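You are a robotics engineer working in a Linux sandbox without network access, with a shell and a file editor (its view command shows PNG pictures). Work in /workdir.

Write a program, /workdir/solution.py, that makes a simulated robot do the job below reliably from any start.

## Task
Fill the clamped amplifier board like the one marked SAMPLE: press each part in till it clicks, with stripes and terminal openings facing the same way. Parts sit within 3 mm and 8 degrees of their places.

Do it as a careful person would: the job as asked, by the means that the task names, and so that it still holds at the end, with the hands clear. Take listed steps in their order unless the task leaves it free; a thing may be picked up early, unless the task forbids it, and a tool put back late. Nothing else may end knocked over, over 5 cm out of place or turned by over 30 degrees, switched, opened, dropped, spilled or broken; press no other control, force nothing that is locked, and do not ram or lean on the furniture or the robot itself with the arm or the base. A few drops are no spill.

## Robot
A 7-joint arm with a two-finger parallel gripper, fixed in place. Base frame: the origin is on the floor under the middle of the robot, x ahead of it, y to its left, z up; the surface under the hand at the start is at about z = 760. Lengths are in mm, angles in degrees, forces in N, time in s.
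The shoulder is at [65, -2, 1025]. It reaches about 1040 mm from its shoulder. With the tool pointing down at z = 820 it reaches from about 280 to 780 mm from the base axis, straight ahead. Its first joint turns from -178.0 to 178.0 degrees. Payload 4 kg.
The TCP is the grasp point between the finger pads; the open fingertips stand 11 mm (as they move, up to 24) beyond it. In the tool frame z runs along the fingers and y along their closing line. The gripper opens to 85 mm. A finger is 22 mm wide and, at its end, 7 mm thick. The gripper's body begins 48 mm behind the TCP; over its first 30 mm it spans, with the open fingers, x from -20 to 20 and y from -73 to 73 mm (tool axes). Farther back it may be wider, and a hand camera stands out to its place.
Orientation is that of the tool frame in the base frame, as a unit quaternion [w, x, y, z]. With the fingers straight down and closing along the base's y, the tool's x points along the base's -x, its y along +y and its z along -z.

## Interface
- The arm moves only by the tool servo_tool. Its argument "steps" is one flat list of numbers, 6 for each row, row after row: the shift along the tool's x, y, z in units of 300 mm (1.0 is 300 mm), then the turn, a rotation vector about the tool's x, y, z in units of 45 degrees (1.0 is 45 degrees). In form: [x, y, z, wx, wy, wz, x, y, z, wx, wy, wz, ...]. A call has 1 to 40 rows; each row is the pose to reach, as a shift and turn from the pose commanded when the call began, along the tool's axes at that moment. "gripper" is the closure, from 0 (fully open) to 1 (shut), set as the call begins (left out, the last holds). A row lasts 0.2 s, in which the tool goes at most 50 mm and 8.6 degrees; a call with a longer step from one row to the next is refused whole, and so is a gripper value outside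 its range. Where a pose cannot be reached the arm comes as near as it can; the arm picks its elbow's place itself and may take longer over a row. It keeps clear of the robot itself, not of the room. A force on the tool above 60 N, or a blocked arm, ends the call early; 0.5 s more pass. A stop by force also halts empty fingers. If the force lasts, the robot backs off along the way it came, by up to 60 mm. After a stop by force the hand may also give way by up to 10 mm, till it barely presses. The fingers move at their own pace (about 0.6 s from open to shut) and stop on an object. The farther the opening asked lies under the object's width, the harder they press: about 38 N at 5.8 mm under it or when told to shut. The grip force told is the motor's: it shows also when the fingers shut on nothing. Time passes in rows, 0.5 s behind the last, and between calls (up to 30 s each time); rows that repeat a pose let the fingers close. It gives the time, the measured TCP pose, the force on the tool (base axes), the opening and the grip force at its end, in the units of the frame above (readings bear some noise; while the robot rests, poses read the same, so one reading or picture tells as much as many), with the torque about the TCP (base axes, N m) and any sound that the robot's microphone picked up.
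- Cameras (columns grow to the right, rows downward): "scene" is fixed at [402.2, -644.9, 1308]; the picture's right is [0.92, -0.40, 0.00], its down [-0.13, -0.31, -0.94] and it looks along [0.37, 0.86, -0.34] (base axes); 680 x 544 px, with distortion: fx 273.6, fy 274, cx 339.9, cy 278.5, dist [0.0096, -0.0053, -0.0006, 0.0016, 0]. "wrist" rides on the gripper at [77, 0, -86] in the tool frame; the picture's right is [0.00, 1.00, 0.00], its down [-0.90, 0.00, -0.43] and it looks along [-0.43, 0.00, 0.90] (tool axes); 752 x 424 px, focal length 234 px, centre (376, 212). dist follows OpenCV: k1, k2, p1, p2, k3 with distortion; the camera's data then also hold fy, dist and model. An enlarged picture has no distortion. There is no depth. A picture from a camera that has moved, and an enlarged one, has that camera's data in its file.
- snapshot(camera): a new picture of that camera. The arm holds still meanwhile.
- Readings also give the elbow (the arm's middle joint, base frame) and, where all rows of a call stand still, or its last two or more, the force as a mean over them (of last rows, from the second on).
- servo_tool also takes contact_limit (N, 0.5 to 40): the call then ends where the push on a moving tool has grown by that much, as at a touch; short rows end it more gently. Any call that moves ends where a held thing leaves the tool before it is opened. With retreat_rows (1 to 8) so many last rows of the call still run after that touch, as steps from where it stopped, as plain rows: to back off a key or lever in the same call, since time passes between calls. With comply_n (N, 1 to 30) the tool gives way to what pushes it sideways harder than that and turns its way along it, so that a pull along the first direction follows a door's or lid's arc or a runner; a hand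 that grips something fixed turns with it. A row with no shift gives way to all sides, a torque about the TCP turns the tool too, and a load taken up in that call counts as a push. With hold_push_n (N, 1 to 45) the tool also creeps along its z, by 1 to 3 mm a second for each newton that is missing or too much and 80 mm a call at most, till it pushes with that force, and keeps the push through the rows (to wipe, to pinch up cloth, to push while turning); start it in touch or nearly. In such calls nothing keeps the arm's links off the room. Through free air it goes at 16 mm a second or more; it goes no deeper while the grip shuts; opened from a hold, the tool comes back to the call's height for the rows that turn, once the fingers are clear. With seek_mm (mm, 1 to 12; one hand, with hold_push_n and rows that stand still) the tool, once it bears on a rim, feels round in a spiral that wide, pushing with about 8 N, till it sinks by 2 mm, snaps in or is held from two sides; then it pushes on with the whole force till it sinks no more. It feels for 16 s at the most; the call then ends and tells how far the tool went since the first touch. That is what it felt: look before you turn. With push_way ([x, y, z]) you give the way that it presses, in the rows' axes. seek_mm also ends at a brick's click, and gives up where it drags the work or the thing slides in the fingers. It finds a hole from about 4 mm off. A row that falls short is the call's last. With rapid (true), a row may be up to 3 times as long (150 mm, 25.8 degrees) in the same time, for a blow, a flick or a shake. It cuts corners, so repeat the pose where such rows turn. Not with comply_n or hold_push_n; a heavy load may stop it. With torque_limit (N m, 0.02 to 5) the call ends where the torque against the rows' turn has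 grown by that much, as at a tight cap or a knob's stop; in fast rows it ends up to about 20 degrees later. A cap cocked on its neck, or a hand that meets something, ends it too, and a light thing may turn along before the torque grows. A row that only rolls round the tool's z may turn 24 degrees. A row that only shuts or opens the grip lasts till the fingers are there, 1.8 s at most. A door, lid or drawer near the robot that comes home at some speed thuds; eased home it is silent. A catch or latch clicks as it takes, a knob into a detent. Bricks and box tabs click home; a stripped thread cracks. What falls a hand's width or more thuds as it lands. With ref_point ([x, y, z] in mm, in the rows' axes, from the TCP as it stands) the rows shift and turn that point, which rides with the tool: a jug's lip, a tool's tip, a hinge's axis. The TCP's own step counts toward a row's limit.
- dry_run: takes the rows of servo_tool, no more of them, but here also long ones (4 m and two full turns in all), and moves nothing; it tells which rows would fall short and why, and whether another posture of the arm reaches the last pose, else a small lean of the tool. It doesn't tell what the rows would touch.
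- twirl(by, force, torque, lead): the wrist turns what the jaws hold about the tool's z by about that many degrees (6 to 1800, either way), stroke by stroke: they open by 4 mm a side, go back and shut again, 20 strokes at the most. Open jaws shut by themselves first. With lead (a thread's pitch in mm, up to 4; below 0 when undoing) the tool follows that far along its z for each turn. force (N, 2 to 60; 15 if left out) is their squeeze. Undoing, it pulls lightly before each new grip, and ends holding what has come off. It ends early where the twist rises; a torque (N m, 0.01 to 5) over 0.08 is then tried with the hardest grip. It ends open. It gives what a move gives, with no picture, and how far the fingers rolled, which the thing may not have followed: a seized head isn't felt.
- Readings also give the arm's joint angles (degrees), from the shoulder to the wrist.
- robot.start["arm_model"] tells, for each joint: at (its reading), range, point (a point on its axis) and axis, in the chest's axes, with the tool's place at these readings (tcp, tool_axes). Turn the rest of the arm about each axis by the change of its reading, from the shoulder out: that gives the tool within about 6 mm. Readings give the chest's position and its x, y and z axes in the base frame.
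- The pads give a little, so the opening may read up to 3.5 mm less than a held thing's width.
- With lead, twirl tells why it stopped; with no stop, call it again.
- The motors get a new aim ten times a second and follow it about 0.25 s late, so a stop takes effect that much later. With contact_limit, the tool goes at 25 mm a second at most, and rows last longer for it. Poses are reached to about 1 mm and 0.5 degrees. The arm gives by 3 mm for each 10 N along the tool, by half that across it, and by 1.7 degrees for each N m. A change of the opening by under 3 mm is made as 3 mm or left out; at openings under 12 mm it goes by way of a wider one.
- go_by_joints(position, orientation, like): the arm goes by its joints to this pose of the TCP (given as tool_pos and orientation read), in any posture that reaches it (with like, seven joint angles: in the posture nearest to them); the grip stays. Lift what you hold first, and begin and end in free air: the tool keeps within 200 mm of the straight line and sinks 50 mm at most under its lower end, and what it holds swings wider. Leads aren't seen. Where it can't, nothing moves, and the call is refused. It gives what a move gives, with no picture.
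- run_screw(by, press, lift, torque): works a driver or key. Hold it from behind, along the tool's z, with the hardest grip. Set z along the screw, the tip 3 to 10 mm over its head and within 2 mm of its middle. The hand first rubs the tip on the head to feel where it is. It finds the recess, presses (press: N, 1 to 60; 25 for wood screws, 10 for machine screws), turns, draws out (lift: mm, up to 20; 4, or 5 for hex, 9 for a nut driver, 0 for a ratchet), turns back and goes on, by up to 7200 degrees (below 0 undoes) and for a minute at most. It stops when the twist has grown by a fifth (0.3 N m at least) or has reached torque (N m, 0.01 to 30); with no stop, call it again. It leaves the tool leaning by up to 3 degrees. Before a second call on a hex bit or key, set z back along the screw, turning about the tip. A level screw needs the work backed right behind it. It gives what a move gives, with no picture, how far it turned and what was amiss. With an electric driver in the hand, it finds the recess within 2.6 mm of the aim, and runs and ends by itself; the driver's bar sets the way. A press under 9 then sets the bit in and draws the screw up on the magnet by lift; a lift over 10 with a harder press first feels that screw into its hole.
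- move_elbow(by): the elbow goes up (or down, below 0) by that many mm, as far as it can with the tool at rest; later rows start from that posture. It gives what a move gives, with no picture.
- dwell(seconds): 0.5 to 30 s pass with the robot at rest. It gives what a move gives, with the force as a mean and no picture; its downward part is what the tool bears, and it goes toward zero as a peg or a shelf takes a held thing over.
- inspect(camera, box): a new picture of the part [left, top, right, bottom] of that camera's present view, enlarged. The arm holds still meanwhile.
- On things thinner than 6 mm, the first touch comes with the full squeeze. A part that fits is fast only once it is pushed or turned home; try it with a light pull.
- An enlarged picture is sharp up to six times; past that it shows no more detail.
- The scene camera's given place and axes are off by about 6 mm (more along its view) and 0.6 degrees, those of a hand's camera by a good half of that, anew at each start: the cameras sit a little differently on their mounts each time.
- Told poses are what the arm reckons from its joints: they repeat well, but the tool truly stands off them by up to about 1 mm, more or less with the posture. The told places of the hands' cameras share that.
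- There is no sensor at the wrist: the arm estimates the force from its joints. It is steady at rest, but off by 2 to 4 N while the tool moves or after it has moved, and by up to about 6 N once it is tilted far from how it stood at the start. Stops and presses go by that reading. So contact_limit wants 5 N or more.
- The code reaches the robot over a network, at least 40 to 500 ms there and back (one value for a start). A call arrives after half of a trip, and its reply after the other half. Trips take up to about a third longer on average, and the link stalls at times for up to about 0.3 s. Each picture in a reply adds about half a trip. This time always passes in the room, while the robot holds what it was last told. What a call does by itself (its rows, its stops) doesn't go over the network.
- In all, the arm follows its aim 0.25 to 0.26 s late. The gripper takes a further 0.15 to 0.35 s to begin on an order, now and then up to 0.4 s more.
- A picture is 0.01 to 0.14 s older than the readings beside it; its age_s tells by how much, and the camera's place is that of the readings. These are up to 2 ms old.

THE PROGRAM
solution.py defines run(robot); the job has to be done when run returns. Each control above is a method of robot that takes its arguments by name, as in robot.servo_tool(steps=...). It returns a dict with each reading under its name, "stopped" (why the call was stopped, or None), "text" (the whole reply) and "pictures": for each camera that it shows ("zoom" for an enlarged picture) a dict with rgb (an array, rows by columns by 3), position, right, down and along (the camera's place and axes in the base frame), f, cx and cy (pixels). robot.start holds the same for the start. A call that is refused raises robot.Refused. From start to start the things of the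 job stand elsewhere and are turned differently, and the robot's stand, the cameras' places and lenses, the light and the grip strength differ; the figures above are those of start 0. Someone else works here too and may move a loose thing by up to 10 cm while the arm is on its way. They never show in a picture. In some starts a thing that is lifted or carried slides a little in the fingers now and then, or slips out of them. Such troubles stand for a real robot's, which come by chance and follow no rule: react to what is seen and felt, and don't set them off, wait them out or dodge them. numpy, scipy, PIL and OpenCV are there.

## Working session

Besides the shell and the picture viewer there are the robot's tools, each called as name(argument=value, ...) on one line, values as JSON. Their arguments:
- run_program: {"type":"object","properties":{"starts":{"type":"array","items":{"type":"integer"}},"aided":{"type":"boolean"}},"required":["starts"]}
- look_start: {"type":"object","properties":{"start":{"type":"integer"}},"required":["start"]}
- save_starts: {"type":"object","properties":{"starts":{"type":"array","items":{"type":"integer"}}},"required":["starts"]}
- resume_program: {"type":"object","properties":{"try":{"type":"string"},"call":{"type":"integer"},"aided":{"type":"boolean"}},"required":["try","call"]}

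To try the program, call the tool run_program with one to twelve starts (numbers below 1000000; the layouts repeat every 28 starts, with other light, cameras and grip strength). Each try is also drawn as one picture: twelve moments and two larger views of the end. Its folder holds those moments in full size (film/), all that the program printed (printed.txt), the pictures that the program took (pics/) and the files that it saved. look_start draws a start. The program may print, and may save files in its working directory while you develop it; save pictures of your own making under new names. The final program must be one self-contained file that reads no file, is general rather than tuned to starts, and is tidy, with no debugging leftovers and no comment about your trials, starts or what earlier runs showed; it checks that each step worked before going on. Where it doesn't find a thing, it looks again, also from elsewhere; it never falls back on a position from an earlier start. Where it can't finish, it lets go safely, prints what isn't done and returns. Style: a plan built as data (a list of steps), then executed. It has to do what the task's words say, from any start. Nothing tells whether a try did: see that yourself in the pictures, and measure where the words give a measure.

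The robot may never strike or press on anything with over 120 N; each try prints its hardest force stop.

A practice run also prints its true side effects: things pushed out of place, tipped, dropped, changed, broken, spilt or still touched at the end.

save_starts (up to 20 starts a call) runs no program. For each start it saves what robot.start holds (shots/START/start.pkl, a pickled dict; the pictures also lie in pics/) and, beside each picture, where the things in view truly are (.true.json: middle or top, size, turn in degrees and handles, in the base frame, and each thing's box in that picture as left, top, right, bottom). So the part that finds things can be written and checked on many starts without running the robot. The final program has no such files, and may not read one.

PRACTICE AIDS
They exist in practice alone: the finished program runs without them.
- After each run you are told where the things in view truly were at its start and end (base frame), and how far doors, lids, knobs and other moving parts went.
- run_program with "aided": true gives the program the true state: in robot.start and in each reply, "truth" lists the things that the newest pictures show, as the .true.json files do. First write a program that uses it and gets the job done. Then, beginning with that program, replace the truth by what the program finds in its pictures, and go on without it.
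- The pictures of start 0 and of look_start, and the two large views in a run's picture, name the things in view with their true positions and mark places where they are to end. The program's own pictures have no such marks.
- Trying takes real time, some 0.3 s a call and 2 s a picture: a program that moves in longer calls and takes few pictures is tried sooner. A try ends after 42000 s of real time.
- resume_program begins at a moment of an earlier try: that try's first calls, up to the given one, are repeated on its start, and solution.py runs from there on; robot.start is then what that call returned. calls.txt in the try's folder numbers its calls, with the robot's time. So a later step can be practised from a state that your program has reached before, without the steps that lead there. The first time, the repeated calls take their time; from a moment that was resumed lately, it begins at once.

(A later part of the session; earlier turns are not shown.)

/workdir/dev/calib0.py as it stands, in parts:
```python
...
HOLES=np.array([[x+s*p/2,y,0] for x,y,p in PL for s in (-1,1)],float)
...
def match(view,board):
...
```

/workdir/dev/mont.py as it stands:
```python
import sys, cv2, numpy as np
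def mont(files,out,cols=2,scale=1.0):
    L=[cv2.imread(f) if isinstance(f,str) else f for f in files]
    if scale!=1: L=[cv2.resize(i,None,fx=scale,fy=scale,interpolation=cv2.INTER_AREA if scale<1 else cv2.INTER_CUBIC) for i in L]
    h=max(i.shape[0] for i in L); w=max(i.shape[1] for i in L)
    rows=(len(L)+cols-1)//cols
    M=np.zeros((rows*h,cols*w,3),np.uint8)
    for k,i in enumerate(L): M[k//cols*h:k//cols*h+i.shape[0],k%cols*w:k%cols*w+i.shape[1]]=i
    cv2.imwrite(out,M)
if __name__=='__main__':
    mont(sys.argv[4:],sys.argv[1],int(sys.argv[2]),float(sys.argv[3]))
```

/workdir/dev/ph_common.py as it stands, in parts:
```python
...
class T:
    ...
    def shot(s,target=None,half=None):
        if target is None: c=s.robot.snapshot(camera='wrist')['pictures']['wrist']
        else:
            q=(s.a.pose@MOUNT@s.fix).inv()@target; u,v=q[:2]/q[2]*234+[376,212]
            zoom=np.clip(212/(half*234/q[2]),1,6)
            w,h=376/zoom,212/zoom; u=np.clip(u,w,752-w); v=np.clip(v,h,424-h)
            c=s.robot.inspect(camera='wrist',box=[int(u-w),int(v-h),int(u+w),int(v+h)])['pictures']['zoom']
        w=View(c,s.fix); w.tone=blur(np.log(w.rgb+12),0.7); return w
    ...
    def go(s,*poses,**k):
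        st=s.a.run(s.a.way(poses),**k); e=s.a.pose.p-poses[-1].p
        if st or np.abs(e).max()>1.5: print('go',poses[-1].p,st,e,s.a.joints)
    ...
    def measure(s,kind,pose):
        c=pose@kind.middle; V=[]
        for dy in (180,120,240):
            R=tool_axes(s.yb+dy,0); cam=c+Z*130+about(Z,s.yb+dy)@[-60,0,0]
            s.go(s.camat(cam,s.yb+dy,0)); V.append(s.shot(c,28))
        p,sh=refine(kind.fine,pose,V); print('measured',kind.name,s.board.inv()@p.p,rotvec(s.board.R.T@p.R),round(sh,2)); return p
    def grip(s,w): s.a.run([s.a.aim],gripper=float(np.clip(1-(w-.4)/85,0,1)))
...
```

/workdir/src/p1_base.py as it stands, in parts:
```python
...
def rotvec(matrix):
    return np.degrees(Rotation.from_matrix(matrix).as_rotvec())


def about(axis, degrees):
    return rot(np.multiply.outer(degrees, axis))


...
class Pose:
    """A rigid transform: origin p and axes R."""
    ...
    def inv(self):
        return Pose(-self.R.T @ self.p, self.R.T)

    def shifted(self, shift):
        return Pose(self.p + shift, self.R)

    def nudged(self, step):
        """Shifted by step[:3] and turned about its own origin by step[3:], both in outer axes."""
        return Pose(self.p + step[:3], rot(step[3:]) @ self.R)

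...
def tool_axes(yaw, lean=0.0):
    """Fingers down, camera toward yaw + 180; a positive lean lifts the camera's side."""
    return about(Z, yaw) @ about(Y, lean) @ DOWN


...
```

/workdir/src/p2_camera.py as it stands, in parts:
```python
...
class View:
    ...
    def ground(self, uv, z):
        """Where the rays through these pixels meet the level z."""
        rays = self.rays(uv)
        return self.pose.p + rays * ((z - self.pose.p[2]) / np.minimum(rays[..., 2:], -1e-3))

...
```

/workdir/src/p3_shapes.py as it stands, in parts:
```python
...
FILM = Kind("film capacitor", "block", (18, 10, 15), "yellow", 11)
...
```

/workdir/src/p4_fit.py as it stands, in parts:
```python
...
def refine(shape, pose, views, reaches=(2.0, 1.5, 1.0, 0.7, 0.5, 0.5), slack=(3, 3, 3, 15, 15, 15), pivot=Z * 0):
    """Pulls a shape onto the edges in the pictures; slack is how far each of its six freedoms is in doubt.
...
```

run_program(starts=[5])

```text
start 5: the program ran to its end; ended at 154 s after 89 calls; force stops 0; side effects: capacitor was pushed out of place; capacitor was pushed out of place; pcb block is still touched; picture: runs/010_start5/film.png
truly, at the start (base frame, mm): red plug fuse middle [565.0, 157.0, 763.0], turned -66.0 degrees; blue plug fuse middle [609.0, 108.0, 763.0], turned 72.0 degrees; yellow film capacitor middle [750.0, 113.0, 765.0], turned -116.0 degrees; yellow film capacitor middle [675.0, 249.0, 779.0], turned -134.0 degrees; grey terminal block middle [858.0, 164.0, 766.0], turned -140.0 degrees; grey terminal block middle [632.0, 418.0, 766.0], turned -73.0 degrees; orange relay middle [545.0, 211.0, 768.0], turned -125.0 degrees; orange relay middle [468.0, 238.0, 768.0], turned -22.0 degrees; copper choke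 middle [666.0, 380.0, 769.0], turned 38.0 degrees; copper choke middle [743.0, 38.0, 769.0], turned -108.0 degrees; slim green capacitor middle [505.0, 270.0, 766.0], turned 21.0 degrees; slim green capacitor middle [685.0, 130.0, 782.0], turned 45.0 degrees; slim purple capacitor middle [693.0, 57.0, 766.0], turned 145.0 degrees; slim purple capacitor middle [713.0, 340.0, 766.0], turned 26.0 degrees; heat sink middle [548.0, 314.0, 776.0], turned -139.0 degrees; large black capacitor middle [474.0, 314.0, 777.0], turned -174.0 degrees
truly, at the end (base frame, mm): red plug fuse middle [565.0, 157.0, 763.0], turned -66.0 degrees; blue plug fuse middle [609.0, 108.0, 763.0], turned 72.0 degrees; orange relay middle [545.0, 211.0, 768.0], turned -125.0 degrees; orange relay middle [468.0, 238.0, 768.0], turned -22.0 degrees; copper choke middle [743.0, 38.0, 769.0], turned -108.0 degrees; slim green capacitor middle [505.0, 270.0, 766.0], turned 21.0 degrees; slim green capacitor middle [712.0, 378.0, 788.0], turned 146.0 degrees; slim purple capacitor middle [693.0, 57.0, 766.0], turned 145.0 degrees; slim purple capacitor middle [718.0, 332.0, 766.0], turned -63.0 degrees; large black capacitor middle [474.0, 314.0, 777.0], turned -174.0 degrees; large black capacitor middle [790.0, 256.0, 772.0], turned 41.0 degrees; ribbed silver knob middle [665.0, 370.0, 796.0], turned 178.0 degrees; pink parts block middle [609.0, 340.0, 792.0], turned 57.0 degrees; insulating tape middle [562.0, 567.0, 769.0], turned -64.0 degrees; blue memory stick middle [518.0, 574.0, 764.0], turned 23.0 degrees; bare loudspeaker middle [707.0, 495.0, 783.0], turned -35.0 degrees
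F [-3.3 -2.4 10.5] op 0.0 39.2 stop None {}
time_s: 133.4
tool_pos: [518.2, 411.7, 806.9]
orientation: [-0.014, 0.382, 0.924, 0.0]
force: [-3.3, -2.4, 10.5]
mean force: [-2.8, -2.03, 9.08]
torque: [-0.05, -0.03, 0.07]
opening: 0.0
grasp_force: 39.2
joint angles: [46.3, 55.0, 11.5, 64.1, -12.2, 62.7, 101.1]
elbow: [302.1, 246.0, 1265.1]
joints allow a turn about the tool's z of: [300.0, -110.0]
chest position: [-0.3, -0.3, 1024.7]
chest axes: [[1.0, 0.0, 0.0002], [0.0, 1.0, 0.0002], [-0.0002, -0.0002, 1.0]]
push 20 pos(b) [39.49  6.06 24.21] aim-pos [0.  0.  0.1] F [-5.  -5.1 19.3] op 0.0 39.6 stop None {}
time_s: 135.6
tool_pos: [518.2, 411.7, 806.8]
orientation: [-0.012, 0.383, 0.924, 0.0]
force: [-5.0, -5.1, 19.3]
mean force: [-5.04, -4.97, 18.7]
torque: [-0.18, -0.04, 0.06]
opening: 0.0
grasp_force: 39.6
joint angles: [46.5, 54.9, 11.5, 64.3, -12.0, 62.5, 100.9]
elbow: [302.2, 246.1, 1265.8]
joints allow a turn about the tool's z of: [300.0, -110.0]
chest position: [-0.5, -0.4, 1024.7]
chest axes: [[1.0, 0.0, 0.0004], [0.0, 1.0, 0.0004], [-0.0004, -0.0004, 1.0]]
push 30 pos(b) [39.35  6.06 24.21] aim-pos [ 0.1 -0.1  0. ] F [-8.4 -7.9 29.6] op 0.0 39.9 stop None {}
time_s: 137.8
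tool_pos: [518.1, 411.8, 806.8]
orientation: [-0.01, 0.383, 0.923, 0.0]
force: [-8.4, -7.9, 29.6]
mean force: [-8.18, -7.74, 28.78]
torque: [-0.31, -0.03, 0.04]
opening: 0.0
grasp_force: 39.9
joint angles: [46.5, 54.9, 11.5, 64.4, -11.9, 62.3, 100.7]
elbow: [301.0, 246.9, 1266.0]
joints allow a turn about the tool's z of: [300.0, -110.0]
chest position: [-0.4, -0.4, 1024.7]
chest axes: [[1.0, 0.0, 0.0007], [0.0, 1.0, 0.0006], [-0.0007, -0.0006, 1.0]]
push 42 pos(b) [39.35  6.06 24.11] aim-pos [0.  0.  0.1] F [-12.2 -11.2  41.4] op 0.0 39.1 stop None {}
time_s: 140.1
tool_pos: [518.1, 411.8, 806.7]
orientation: [-0.009, 0.383, 0.924, 0.001]
force: [-12.2, -11.2, 41.4]
mean force: [-12.06, -11.07, 40.71]
torque: [-0.44, 0.0, 0.03]
opening: 0.0
grasp_force: 39.1
joint angles: [46.6, 54.9, 11.4, 64.4, -11.7, 62.1, 100.5]
elbow: [301.0, 246.9, 1266.0]
joints allow a turn about the tool's z of: [300.0, -110.0]
chest position: [-0.7, -0.6, 1024.7]
chest axes: [[1.0, 0.0, 0.001], [0.0, 1.0, 0.0008], [-0.001, -0.0008, 1.0]]
open pos(b) [38.43  6.69 24.21] aim-pos [ 0.2 -1.1 -0.1] F [ 0.  -0.5  1.7] op 22.8 0.1 stop None {}
go [517.9 412.9 866.8] fell short [ -0.2   0.5 -27.4] [ 45.8  53.   10.6  61.7 -11.1  67.2 100. ]
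measured green capacitor [38.15  3.69 -0.6 ] [ 1.94  2.53 -3.21] 0.49
```

```bash
cd /workdir; grep -v -E "^(time_s|tool_pos|orientation|force|mean force|torque|opening|grasp_force|joint|elbow|chest)" runs/010_start5/printed.txt; ls runs/010_start5/pics | grep png
```

```text
calib [ 0.72  1.2   6.37  0.19  0.38 -0.17] [486.   435.36 782.59] -45.02373597456431
go [740.42  95.84 789.  ] None [0.58 0.46 5.5 ] [ 18.   68.2  34.8  41.4 -33.1  76.8  49.8]
above pos(b) [420.08 -59.26  11.91] aim-pos [-0.58 -0.46 -5.5 ] F [-0.5  0.7  9. ] op 19.8 0.9 stop None {}
table touch; model tcp z 2.4 pos(b) [420.15 -59.34  12.01] aim-pos [0. 0. 0.] F [-0.2  0.5  3. ] op 19.8 0.1 stop stopped in row 5: the force on the tool changed by as much as was asked; the commanded pose now lies on the row's line, as far along as the tool got {}
stopped in row 5: the force on the tool changed by as much as was asked; the commanded pose now lies on the row's line, as far along as the tool got
above pos(b) [229.8  -60.69  19.41] aim-pos [0.63 0.34 1.  ] F [1.8 0.6 1.7] op 19.8 0.0 stop None {}
foam touch; model tcp z 16.4 pos(b) [229.52 -60.55  15.21] aim-pos [0. 0. 0.] F [0.7 0.5 2. ] op 19.8 0.2 stop stopped in row 9: the force on the tool changed by as much as was asked; the commanded pose now lies on the row's line, as far along as the tool got {}
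stopped in row 9: the force on the tool changed by as much as was asked; the commanded pose now lies on the row's line, as far along as the tool got
above pos(b) [230.51 -60.12  15.31] aim-pos [-0.27  0.44 -0.04] F [-0.1  0.6  2.3] op 59.7 0.0 stop None {}
foam touch; model tcp z 11.3 pos(b) [230.58 -60.19  10.11] aim-pos [0. 0. 0.] F [-0.7 -0.4  1.3] op 59.7 0.6 stop stopped in row 11: the force on the tool changed by as much as was asked; the commanded pose now lies on the row's line, as far along as the tool got {}
stopped in row 11: the force on the tool changed by as much as was asked; the commanded pose now lies on the row's line, as far along as the tool got
measured film capacitor [265.61   0.73  -7.75] [  0.78   1.04 -90.42] 0.84
at grasp pos(b) [264.99   1.27  20.51] aim-pos [ 0.05 -0.82 -0.12] F [ 0.6 -0.3  2.1] op 19.8 0.0 stop None {}
gripped pos(b) [264.71   0.99  20.21] aim-pos [ 0.45 -0.82  0.18] F [0.4 0.2 1.5] op 9.9 49.2 stop None {}
lifted pos(b) [265.2    0.35  70.11] aim-pos [ 0.55 -0.02  0.28] F [ 1.   0.2 -3.2] op 9.9 48.7 stop None {}
in hand [-0.06  0.15 -0.1 ] [-0.34  0.69 -1.36] 0.803592774265532
go [532.9  392.54 819.73] fell short [ 1.5   4.16 22.37] [ 48.2  52.1  16.9  64.1 -13.2  64.7 102.8]
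hover pos(b) [61.55  6.91 59.51] aim-pos [0. 0. 0.] F [-4.9 -2.8 31. ] op 10.3 49.4 stop None {}
goal [63.43  2.92 28.14]
touch pos(b) [61.62  7.27 59.81] aim-pos [0. 0. 0.] F [-0.4 -1.3  3.2] op 10.3 48.9 stop stopped in row 1: the force on the tool changed by as much as was asked; the commanded pose now lies on the row's line, as far along as the tool got {}
push 10 pos(b) [61.91  7.55 59.81] aim-pos [-0.4  0.   0. ] F [-0.6 -1.3  6.7] op 10.3 48.4 stop None {}
push 20 pos(b) [61.34  8.4  58.81] aim-pos [-0.2 -1.   1. ] F [-2.4 -1.9 17. ] op 10.3 48.8 stop None {}
push 30 pos(b) [60.77 10.1  58.21] aim-pos [-0.8 -1.6  0.6] F [-3.3 -1.5 25.9] op 10.3 48.8 stop None {}
push 42 pos(b) [59.99 11.72 56.21] aim-pos [-0.6 -1.7  2. ] F [-6.2 -2.1 37.7] op 10.6 48.4 stop None {}
open pos(b) [59.57 12.   56.71] aim-pos [ 0.1 -0.5 -0.5] F [1.6 0.6 1.9] op 20.1 0.0 stop None {}
go [536.6 401.7 899.3] fell short [ -1.4  -4.8 -28.2] [ 46.9  51.   15.2  60.2 -11.3  70.2 101.6]
go [521.48 380.33 834.19] None [2.62 1.87 6.21] [ 55.8  52.8  35.   69.  -30.1  66.6  24.7]
go [517.14 396.56 834.19] None [1.06 1.64 4.01] [ 61.7  56.9  47.1  67.2 -40.5  71.7 -31.4]
go [537.7  375.97 834.19] None [0.8  1.93 4.21] [ 48.   52.1  21.4  65.8 -18.7  65.2  78.2]
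measured film capacitor [63.81  3.97  0.28] [ 2.82 -0.98  3.33] 0.22
measured green capacitor [356.53 -74.86  -8.15] [ 1.79 -0.61 89.63] 0.04
go [685.05 130.23 802.59] None [-0.35  0.97 -1.59] [  34.5   68.6   62.7   59.7  -57.5   79.6 -118.5]
at grasp pos(b) [355.6  -74.42  18.41] aim-pos [ 0.35 -0.97  1.59] F [0.3 0.  2.1] op 22.8 0.0 stop None {}
gripped pos(b) [355.39 -74.49  18.51] aim-pos [ 0.55 -1.07  1.49] F [ 0.4 -0.1  1.6] op 0.0 39.0 stop None {}
lifted pos(b) [356.45 -74.14  68.81] aim-pos [-0.45 -0.57  1.19] F [0.4 0.4 1.4] op 0.0 39.3 stop None {}
in hand [ 0.78 -0.19 -0.34] [0.64 0.6  0.07] 0.517204439286709
hover pos(b) [39.77  6.2  37.61] aim-pos [-0.6  -0.57 -0.47] F [0.3 0.9 2.2] op 0.0 39.2 stop None {}
goal [39.75  5.37 28.14]
touch pos(b) [39.56  5.7  24.51] aim-pos [-0.1  -0.37 -0.37] F [0.2 0.  1.8] op 0.0 39.7 stop None {}
push 10 pos(b) [39.49  6.06 24.31] aim-pos [-0.3  -0.67 -0.17] F [-3.3 -2.4 10.5] op 0.0 39.2 stop None {}
push 20 pos(b) [39.49  6.06 24.21] aim-pos [0.  0.  0.1] F [-5.  -5.1 19.3] op 0.0 39.6 stop None {}
push 30 pos(b) [39.35  6.06 24.21] aim-pos [ 0.1 -0.1  0. ] F [-8.4 -7.9 29.6] op 0.0 39.9 stop None {}
push 42 pos(b) [39.35  6.06 24.11] aim-pos [0.  0.  0.1] F [-12.2 -11.2  41.4] op 0.0 39.1 stop None {}
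open pos(b) [38.43  6.69 24.21] aim-pos [ 0.2 -1.1 -0.1] F [ 0.  -0.5  1.7] op 22.8 0.1 stop None {}
go [517.9 412.9 866.8] fell short [ -0.2   0.5 -27.4] [ 45.8  53.   10.6  61.7 -11.1  67.2 100. ]
measured green capacitor [38.15  3.69 -0.6 ] [ 1.94  2.53 -3.21] 0.49
000_scene.png
000_wrist.png
002_zoom.png
005_zoom.png
009_zoom.png
011_zoom.png
014_zoom.png
018_zoom.png
039_zoom.png
041_zoom.png
044_zoom.png
051_zoom.png
055_zoom.png
057_zoom.png
068_zoom.png
070_zoom.png
073_zoom.png
075_zoom.png
078_zoom.png
080_zoom.png
089_zoom.png
094_zoom.png
096_zoom.png
106_zoom.png
108_zoom.png
111_zoom.png
```

View /workdir/runs/010_start5/film.png

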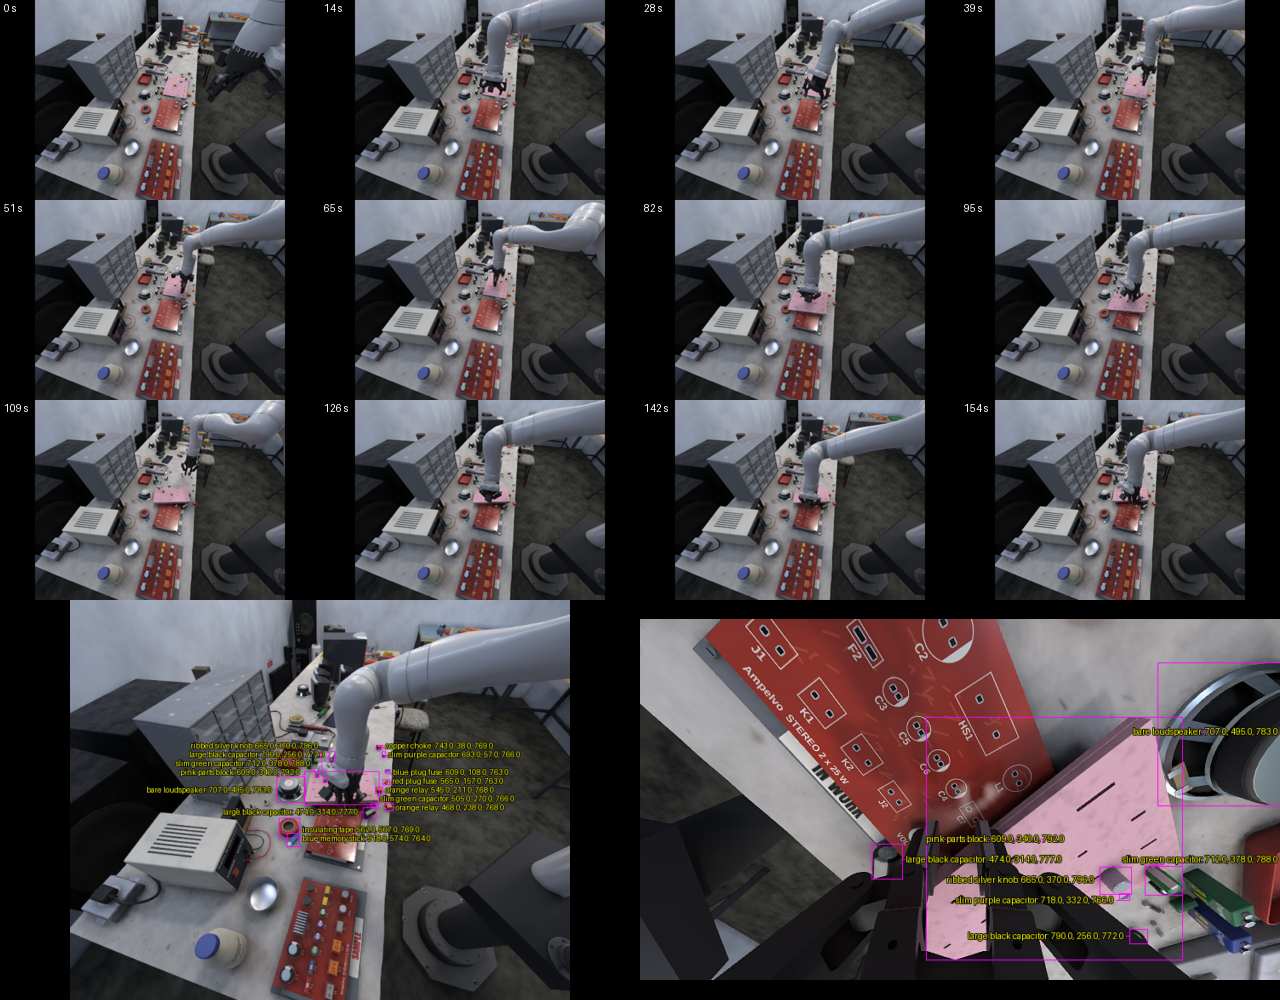

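```bash
cd /workdir/runs/010_start5; python ../../dev/mont.py /tmp/m.png 2 0.9 pics/041_zoom.png pics/051_zoom.png pics/055_zoom.png pics/057_zoom.png pics/070_zoom.png pics/078_zoom.png; ls film; sed -n 30,62p calls.txt | cut -c1-200
```

```text
00_0s.png
01_14s.png
02_28s.png
03_39s.png
04_51s.png
05_65s.png
06_82s.png
07_95s.png
08_109s.png
09_126s.png
10_142s.png
11_154s.png
30 53.0 s servo_tool
31 53.2 s inspect
32 55.5 s servo_tool
33 55.6 s inspect
34 59.5 s servo_tool
35 59.6 s inspect
36 62.2 s servo_tool
37 63.6 s servo_tool
38 64.6 s servo_tool
39 65.9 s servo_tool
40 66.9 s servo_tool
41 67.0 s inspect
42 70.3 s servo_tool
43 71.3 s servo_tool
44 71.6 s inspect
45 72.9 s servo_tool
46 73.1 s inspect
47 75.4 s servo_tool
48 77.6 s servo_tool
49 79.8 s servo_tool
50 82.0 s servo_tool
51 84.4 s servo_tool
52 85.4 s servo_tool
53 88.7 s servo_tool
54 88.8 s inspect
55 91.1 s servo_tool
56 91.3 s inspect
57 95.3 s servo_tool
58 95.4 s inspect
59 97.9 s servo_tool
60 98.1 s inspect
61 100.5 s servo_tool
62 100.7 s inspect
```

View /tmp/m.png

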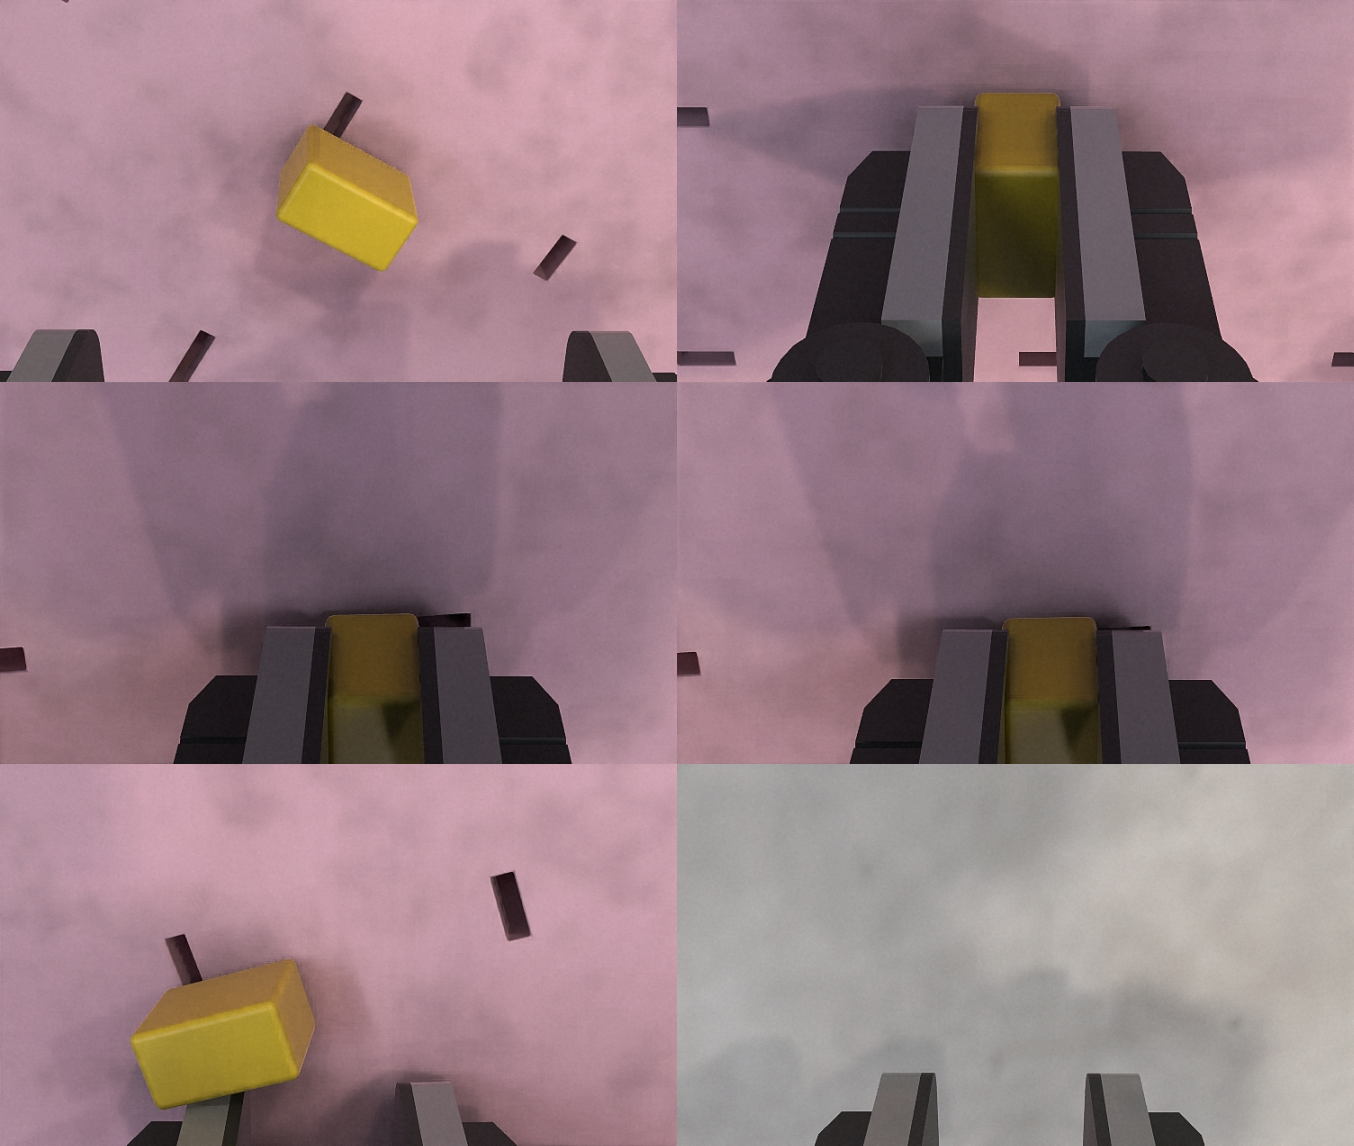

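```bash
cd /workdir
cat > dev/ph2.py <<'E'
def run(robot):
    st=dict(pickle.load(open('/workdir/shots/5/start.pkl','rb'))); st.update(robot.start); robot.start=st
    t=T(robot); a=t.a; t.fix=Pose().nudged(np.array([0.72,1.2,6.37,0.19,0.38,-0.17])); t.board=b=Pose([486,435.36,782.59],about(Z,-45.024)); t.yb=45
    g=a.aim; p=b@Pose([265.61,0.73,-7.75],about(Z,-90.4)); rel=g.inv()@p
    def say(tag): print(tag,'dz %.1f'%(a.pose.p-g.p)[2],'err',a.aim.p-a.pose.p,rotvec(a.aim.R@a.pose.R.T),'F',a.force,'T',a.reply['torque'],'op',a.opening,a.reply['stopped'],[k for k in a.reply if k not in KEYS])
    KEYS=set(a.reply)
    def rocked(deg,lift=0):
        piv=p@[0,np.sign(-deg)*5,0]
        return (Pose(piv,about(p.R[:,0],deg))@Pose(-piv)@g).shifted(Z*lift)
    say('start')
    for deg in (4,8,12,16,20):
        a.run([rocked(deg-2,-1),rocked(deg,-1)]); say(f'rock {deg}')
    t.shot(p@FILM.middle,25)
    a.run([rocked(20,2),rocked(20,4)]); say('lift'); t.shot(p@FILM.middle,25)
    a.run([rocked(20,6),rocked(20,9)]); say('lift'); t.shot(p@FILM.middle,25)
E
cat > dev/mk.sh <<'E'
#!/bin/bash
cd /workdir; cat src/p1_base.py src/p2_camera.py src/p3_shapes.py src/p4_fit.py dev/calib0.py dev/ph_common.py "$@" > solution.py
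E
chmod +x dev/mk.sh; dev/mk.sh dev/ph2.py
```

```text
(no output)
```

resume_program(try="010_start5", call=39)

```text
start 5: the program ran to its end; ended at 74 s after 10 calls; force stops 0; side effects: pcb film is still touched; picture: runs/011_start5/film.png
truly, at the start (base frame, mm): red plug fuse middle [565.0, 157.0, 763.0], turned -66.0 degrees; blue plug fuse middle [609.0, 108.0, 763.0], turned 72.0 degrees; yellow film capacitor middle [750.0, 113.0, 765.0], turned -116.0 degrees; yellow film capacitor middle [675.0, 249.0, 779.0], turned -134.0 degrees; grey terminal block middle [858.0, 164.0, 766.0], turned -140.0 degrees; grey terminal block middle [632.0, 418.0, 766.0], turned -73.0 degrees; orange relay middle [545.0, 211.0, 768.0], turned -125.0 degrees; orange relay middle [468.0, 238.0, 768.0], turned -22.0 degrees; copper choke middle [666.0, 380.0, 769.0], turned 38.0 degrees; copper choke middle [743.0, 38.0, 769.0], turned -108.0 degrees; slim green capacitor middle [505.0, 270.0, 766.0], turned 21.0 degrees; slim green capacitor middle [685.0, 130.0, 782.0], turned 45.0 degrees; slim purple capacitor middle [693.0, 57.0, 766.0], turned 145.0 degrees; slim purple capacitor middle [713.0, 340.0, 766.0], turned 26.0 degrees; heat sink middle [548.0, 314.0, 776.0], turned -139.0 degrees; large black capacitor middle [474.0, 314.0, 777.0], turned -174.0 degrees
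truly, at the end (base frame, mm): red plug fuse middle [565.0, 157.0, 763.0], turned -66.0 degrees; blue plug fuse middle [609.0, 108.0, 763.0], turned 72.0 degrees; yellow film capacitor middle [750.0, 112.0, 765.0], turned -117.0 degrees; yellow film capacitor middle [672.0, 251.0, 790.0], turned -135.0 degrees; grey terminal block middle [858.0, 164.0, 766.0], turned -140.0 degrees; grey terminal block middle [632.0, 418.0, 766.0], turned -73.0 degrees; orange relay middle [545.0, 211.0, 768.0], turned -125.0 degrees; orange relay middle [468.0, 238.0, 768.0], turned -22.0 degrees; copper choke middle [666.0, 380.0, 769.0], turned 38.0 degrees; copper choke middle [743.0, 38.0, 769.0], turned -108.0 degrees; slim green capacitor middle [505.0, 270.0, 766.0], turned 21.0 degrees; slim green capacitor middle [685.0, 130.0, 782.0], turned 45.0 degrees; slim purple capacitor middle [693.0, 57.0, 766.0], turned 145.0 degrees; slim purple capacitor middle [713.0, 340.0, 766.0], turned 26.0 degrees; heat sink middle [548.0, 314.0, 776.0], turned -139.0 degrees; large black capacitor middle [474.0, 314.0, 777.0], turned -174.0 degrees
start dz 0.0 err [0. 0. 0.] [0. 0. 0.] F [0.4 0.2 1.5] T [0.1, 0.1, 0.0] op 9.9 None []
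rock 4 dz -0.1 err [-0.49  0.21 -0.67] [-0.41 -0.31  0.1 ] F [0.  0.1 3.1] T [0.2, 0.28, 0.0] op 9.9 None []
rock 8 dz -0.3 err [-0.08  0.02 -0.37] [-0.4  -0.72 -0.07] F [ 0.3 -0.2  3.4] T [0.43, 0.6, 0.01] op 9.9 None []
rock 12 dz -0.2 err [ 0.02  0.14 -0.52] [-0.63 -0.2  -0.04] F [ 1.8 -2.   2.3] T [0.64, 0.56, 0.08] op 10.3 None []
rock 16 dz 0.1 err [-0.37 -0.05 -1.  ] [-0.53 -0.45 -0.19] F [-0.7 -0.3  4.9] T [0.47, 0.37, 0.02] op 10.3 None []
rock 20 dz 0.5 err [-0.14 -0.55 -1.72] [-0.18 -0.14  0.17] F [-1.6  0.6  7.1] T [0.17, 0.49, -0.01] op 10.3 None []
lift dz 2.8 err [-0.24  0.85  0.98] [0.15 0.   0.15] F [-0.3  0.3  1.2] T [0.03, 0.08, -0.11] op 9.9 None []
lift dz 8.7 err [-0.04  0.35  0.08] [0.11 0.1  0.13] F [ 0.3 -0.2 -0.3] T [0.1, 0.17, -0.2] op 9.9 None []
```

```bash
cd /workdir/runs/011_start5; python ../../dev/mont.py /tmp/m.png 2 0.8 pics/*zoom.png film/11*
```

```text
(no output)
```

View /tmp/m.png

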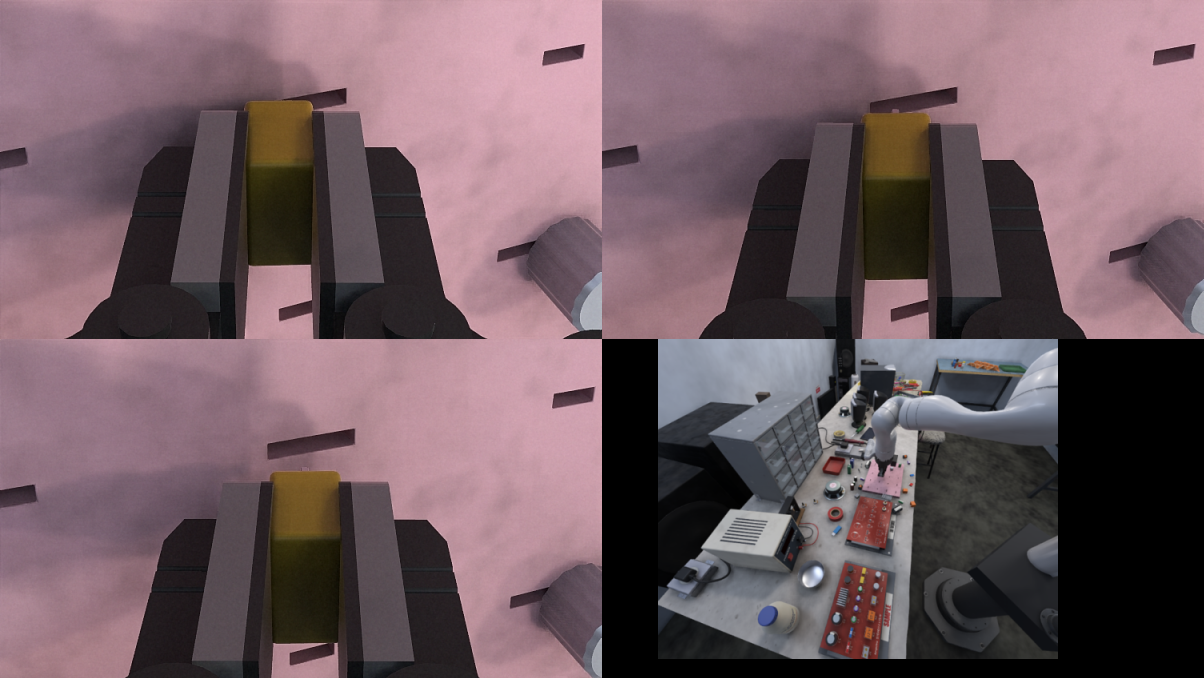

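```bash
cd /workdir
tail -3 runs/011_start5/calls.txt
cat > dev/ph3.py <<'E'
def run(robot):
    st=dict(pickle.load(open('/workdir/shots/5/start.pkl','rb'))); st.update(robot.start); robot.start=st
    t=T(robot); a=t.a; t.fix=Pose().nudged(np.array([0.72,1.2,6.37,0.19,0.38,-0.17])); t.board=b=Pose([486,435.36,782.59],about(Z,-45.024)); t.yb=45
    KEYS=set(a.reply)
    def say(tag): print(tag,b.inv()@a.pose.p,'err',b.R.T@(a.aim.p-a.pose.p),rotvec(a.aim.R@a.pose.R.T),'F',a.force,'op',a.opening,(a.reply['stopped'] or '')[:30],{k:a.reply[k] for k in a.reply if k not in KEYS})
    kind=FILM; place=(64,3)
    rel=Pose([0,0,27.9],tool_axes(0)).inv()
    t.go(a.aim.shifted(Z*40))
    goal=b@Pose([*place,0],about(Z,180))@rel.inv()
    t.go(goal.shifted(Z*50)); say('over')
    v=t.shot(a.pose@rel@kind.middle,22); q,sh=refine(kind.fine,v.tool@rel,[v],slack=(1,1,1,2,2,2)); print('in hand',(v.tool.inv()@q).p-rel.p,rotvec((v.tool.inv()@q).R@rel.R.T),sh)
    rel=v.tool.inv()@q
    goal=b@Pose([*place,0],about(Z,180))@rel.inv(); print('goal',b.inv()@goal.p)
    h=goal.shifted(Z*9); t.go(h,step=15)
    for i in range(5):
        say('hover'); v=t.shot(b@[*place,5],30); e=h.p-v.tool.p; er=rotvec(h.R@v.tool.R.T)
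        uv,j=match(v,b); d=(b.inv()@v.ground(uv,b.p[2]))-HOLES[j]
        print('   cam err',b.R.T@e,er,'holes',len(j),np.median(d,0))
        if i==0: a.run([a.aim]*3)
        else: a.run([a.aim.nudged(np.r_[e,er])]*2)
    s=a.aim
    a.run([s.shifted(-Z*k) for k in np.arange(1,14,1.)],contact_limit=6); say('touch'); t.shot(b@[*place,5],25)
    for n in (8,14,20,30,42):
        a.run([a.aim]*8,hold_push_n=n); say(f'push {n}'); a.aim=a.pose
        if 'click' in a.reply['text']: print(a.reply['text']); break
    t.grip(20); say('open'); t.go(a.pose.shifted(Z*60),step=15)
    t.measure(kind,b@Pose([*place,0]))
E
dev/mk.sh dev/ph3.py
```

```text
47 72.6 s inspect
48 73.7 s servo_tool
49 73.8 s inspect
```

resume_program(try="011_start5", call=48)

```text
start 5: the program ran to its end; ended at 114 s after 29 calls; force stops 0; side effects: none; picture: runs/012_start5/film.png
truly, at the start (base frame, mm): red plug fuse middle [565.0, 157.0, 763.0], turned -66.0 degrees; blue plug fuse middle [609.0, 108.0, 763.0], turned 72.0 degrees; yellow film capacitor middle [750.0, 113.0, 765.0], turned -116.0 degrees; yellow film capacitor middle [675.0, 249.0, 779.0], turned -134.0 degrees; grey terminal block middle [858.0, 164.0, 766.0], turned -140.0 degrees; grey terminal block middle [632.0, 418.0, 766.0], turned -73.0 degrees; orange relay middle [545.0, 211.0, 768.0], turned -125.0 degrees; orange relay middle [468.0, 238.0, 768.0], turned -22.0 degrees; copper choke middle [666.0, 380.0, 769.0], turned 38.0 degrees; copper choke middle [743.0, 38.0, 769.0], turned -108.0 degrees; slim green capacitor middle [505.0, 270.0, 766.0], turned 21.0 degrees; slim green capacitor middle [685.0, 130.0, 782.0], turned 45.0 degrees; slim purple capacitor middle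 [693.0, 57.0, 766.0], turned 145.0 degrees; slim purple capacitor middle [713.0, 340.0, 766.0], turned 26.0 degrees; heat sink middle [548.0, 314.0, 776.0], turned -139.0 degrees; large black capacitor middle [474.0, 314.0, 777.0], turned -174.0 degrees
truly, at the end (base frame, mm): red plug fuse middle [565.0, 157.0, 763.0], turned -66.0 degrees; blue plug fuse middle [609.0, 108.0, 763.0], turned 72.0 degrees; yellow film capacitor middle [533.0, 393.0, 788.0], turned 134.0 degrees; grey terminal block middle [632.0, 418.0, 766.0], turned -73.0 degrees; orange relay middle [545.0, 211.0, 768.0], turned -125.0 degrees; orange relay middle [468.0, 238.0, 768.0], turned -22.0 degrees; copper choke middle [666.0, 380.0, 769.0], turned 38.0 degrees; copper choke middle [743.0, 38.0, 769.0], turned -108.0 degrees; slim green capacitor middle [505.0, 270.0, 766.0], turned 21.0 degrees; slim green capacitor middle [685.0, 130.0, 782.0], turned 45.0 degrees; slim purple capacitor middle [693.0, 57.0, 766.0], turned 145.0 degrees; slim purple capacitor middle [713.0, 340.0, 766.0], turned 26.0 degrees; heat sink middle [548.0, 314.0, 776.0], turned -139.0 degrees; large black capacitor middle [474.0, 314.0, 777.0], turned -174.0 degrees; large black capacitor middle [790.0, 256.0, 772.0], turned 41.0 degrees; brown capacitor middle [682.0, 414.0, 776.0], turned -45.0 degrees
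over [64.18  3.73 77.71] err [-0.18 -0.73  0.19] [-0.19 -0.17  0.15] F [0.2 0.  0.4] op 9.9  {}
in hand [-0.08  0.13 -0.14] [ 0.35  1.36 -1.05] 0.8251459242407172
goal [64.74  3.29 27.75]
hover [65.45  4.3  37.31] err [-0.71 -1.01 -0.56] [-0.06 -0.08  0.09] F [1.2 0.6 1.4] op 9.9  {}
   cam err [-0.83 -0.64 -0.12] [-0.07 -0.04  0.06] holes 6 [-0.01 -0.12  0.  ]
hover [64.95  4.09 36.81] err [-0.21 -0.8  -0.06] [ 0.04 -0.13  0.09] F [1.4 0.5 0.8] op 9.9  {'mean force': [1.36, 0.5, 0.74]}
   cam err [-0.51 -0.5  -0.19] [-0.04 -0.04  0.03] holes 6 [-0.14 -0.06  0.  ]
hover [63.96  2.95 37.11] err [ 0.27 -0.16 -0.56] [-0.   -0.17  0.11] F [1.  0.2 0.6] op 9.9  {}
   cam err [ 0.46  0.44 -0.38] [-0.06 -0.01  0.03] holes 6 [-0.41  0.2   0.  ]
hover [65.02  4.3  35.61] err [-0.33 -1.06  0.57] [-0.06 -0.18  0.14] F [1.  1.2 1.7] op 9.9  {}
   cam err [-0.5  -0.48  0.8 ] [-0.04 -0.05  0.02] holes 6 [-0.29 -0.02  0.  ]
hover [64.03  4.01 37.11] err [ 0.16 -1.26 -0.13] [-0.1  -0.23  0.16] F [0.6 1.1 2. ] op 9.9  {}
   cam err [ 0.49 -0.21 -0.21] [-0.05 -0.05  0.02] holes 6 [-0.1  -0.16  0.  ]
touch [64.18  3.31 28.31] err [0. 0. 0.] [0. 0. 0.] F [ 1.8 -0.1 -0.2] op 9.9 stopped in row 13: the force o {'heard': 'snap', 'stopped in row 13': "the force on the tool changed by as much as was asked; the commanded pose now lies on the row's line, as far along as the tool got"}
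push 8 [64.18  3.31 28.31] err [0. 0. 0.] [-0.11  0.04  0.  ] F [-0.8 -2.3  8.1] op 9.9  {'mean force': [-0.68, -2.09, 7.35]}
push 14 [64.18  3.31 28.31] err [0. 0. 0.] [ 0.  0. -0.] F [-2.8 -3.7 14.3] op 9.9  {'mean force': [-2.56, -3.44, 13.42]}
push 20 [64.18  3.31 28.21] err [0.  0.  0.1] [-0.15 -0.06  0.  ] F [-4.7 -5.  20.3] op 9.9  {'mean force': [-4.39, -4.72, 19.31]}
push 30 [64.18  3.31 28.21] err [0. 0. 0.] [-0.06  0.15  0.  ] F [-7.8 -7.1 29.6] op 9.9  {'mean force': [-7.47, -6.88, 28.74]}
push 42 [64.25  3.24 28.11] err [-0.07  0.07  0.1 ] [-0.11  0.04  0.  ] F [-10.6 -10.2  41.5] op 9.9  {'mean force': [-10.42, -9.85, 40.4]}
open [64.25  3.24 28.21] err [ 0.   0.  -0.1] [ 0.  0. -0.] F [ 1.8 -0.2  1. ] op 19.8  {'mean force': [1.55, -0.24, 1.04]}
go [533.7 392.2 870.8] fell short [ -1.2   0.3 -27.1] [ 61.2  59.5  53.3  64.3 -46.   76.7 -59.2]
measured film capacitor [63.92  3.08  0.65] [ 1.52 -0.08 -1.09] 0.92
```

```bash
cd /workdir
sed -n 48,80p runs/012_start5/calls.txt | tr '\n' ';'
cat > dev/ph4.py <<'E'
def run(robot):
    st=dict(pickle.load(open('/workdir/shots/5/start.pkl','rb'))); st.update(robot.start); robot.start=st
    t=T(robot); a=t.a; t.fix=Pose().nudged(np.array([0.72,1.2,6.37,0.19,0.38,-0.17])); t.board=b=Pose([486,435.36,782.59],about(Z,-45.024)); t.yb=45
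    KEYS=set(a.reply)|{'mean force'}
    def say(tag): print(tag,b.inv()@a.pose.p,'err',b.R.T@(a.aim.p-a.pose.p),'F',b.R.T@a.force,(a.reply['stopped'] or '')[:18],a.reply.get('heard',''))
    kind=FILM; place=(64,3)
    rel=Pose([0,0,27.9],tool_axes(0)).inv()
    t.go(a.aim.shifted(Z*40))
    goal=b@Pose([*place,0],about(Z,180))@rel.inv()
    t.go(goal.shifted(Z*50)); say('over')
    v=t.shot(a.pose@rel@kind.middle,22); q,sh=refine(kind.fine,v.tool@rel,[v],slack=(1,1,1,2,2,2))
    rel=Pose((v.tool.inv()@q).p,rel.R)
    goal=b@Pose([*place,0],about(Z,180))@rel.inv(); print('goal',b.inv()@goal.p)
    for off in ((0,0),(0,1),(0,1.5),(0,2.2),(0,-1),(0,-1.5),(0,-2.2),(1,0),(1.5,0),(2.2,0),(-1,0),(-1.5,0),(-2.2,0)):
        g=goal.shifted(b.R@[*off,0])
        t.go(g.shifted(Z*25),step=15)
        a.run([g.shifted(Z*k) for k in (20,15,12,10,9,8.5,8,8)]); v=t.shot(b@[*place,5],30); e=b.R.T@(v.tool.p-g.p)
        a.run([g.shifted(Z*k) for k in (7,6,5,4,3,2,1.5)],contact_limit=5); v=t.shot(b@[*place,5],30)
        print(off,'hover err',e,'end',b.R.T@(v.tool.p-goal.p),'F',b.R.T@a.force,(a.reply['stopped'] or '')[:18],a.reply.get('heard',''))
    t.go(goal.shifted(Z*25),step=15)
    a.run([goal.shifted(Z*k) for k in (20,15,12,10,9,8.5,8,8)])
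    a.run([goal.shifted(Z*k) for k in (7,6,5,4,3,2,1)],contact_limit=5); say('in')
    for k in np.arange(0.5,-6,-.5):
        a.run([goal.shifted(Z*k)]); say(f'z {k}')
        if 'heard' in a.reply: break
    a.run([a.aim]*8,hold_push_n=30); say('push'); a.aim=a.pose
    t.grip(20); say('open'); t.go(a.pose.shifted(Z*60),step=15); print(a.reply['text'])
E
dev/mk.sh dev/ph4.py
```

```text
48 73.7 s servo_tool;49 74.5 s servo_tool;50 78.2 s servo_tool;51 78.3 s inspect;52 79.4 s servo_tool;53 79.5 s inspect;54 80.9 s servo_tool;55 81.0 s inspect;56 82.1 s servo_tool;57 82.2 s inspect;58 83.3 s servo_tool;59 83.5 s inspect;60 84.5 s servo_tool;61 84.7 s inspect;62 85.8 s servo_tool;63 89.0 s servo_tool;64 89.1 s inspect;65 91.4 s servo_tool;66 93.7 s servo_tool;67 95.9 s servo_tool;68 98.1 s servo_tool;69 100.4 s servo_tool;70 102.4 s servo_tool;71 103.5 s servo_tool;72 106.7 s servo_tool;73 106.8 s inspect;74 109.1 s servo_tool;75 109.2 s inspect;76 113.4 s servo_tool;77 113.6 s inspect;
```

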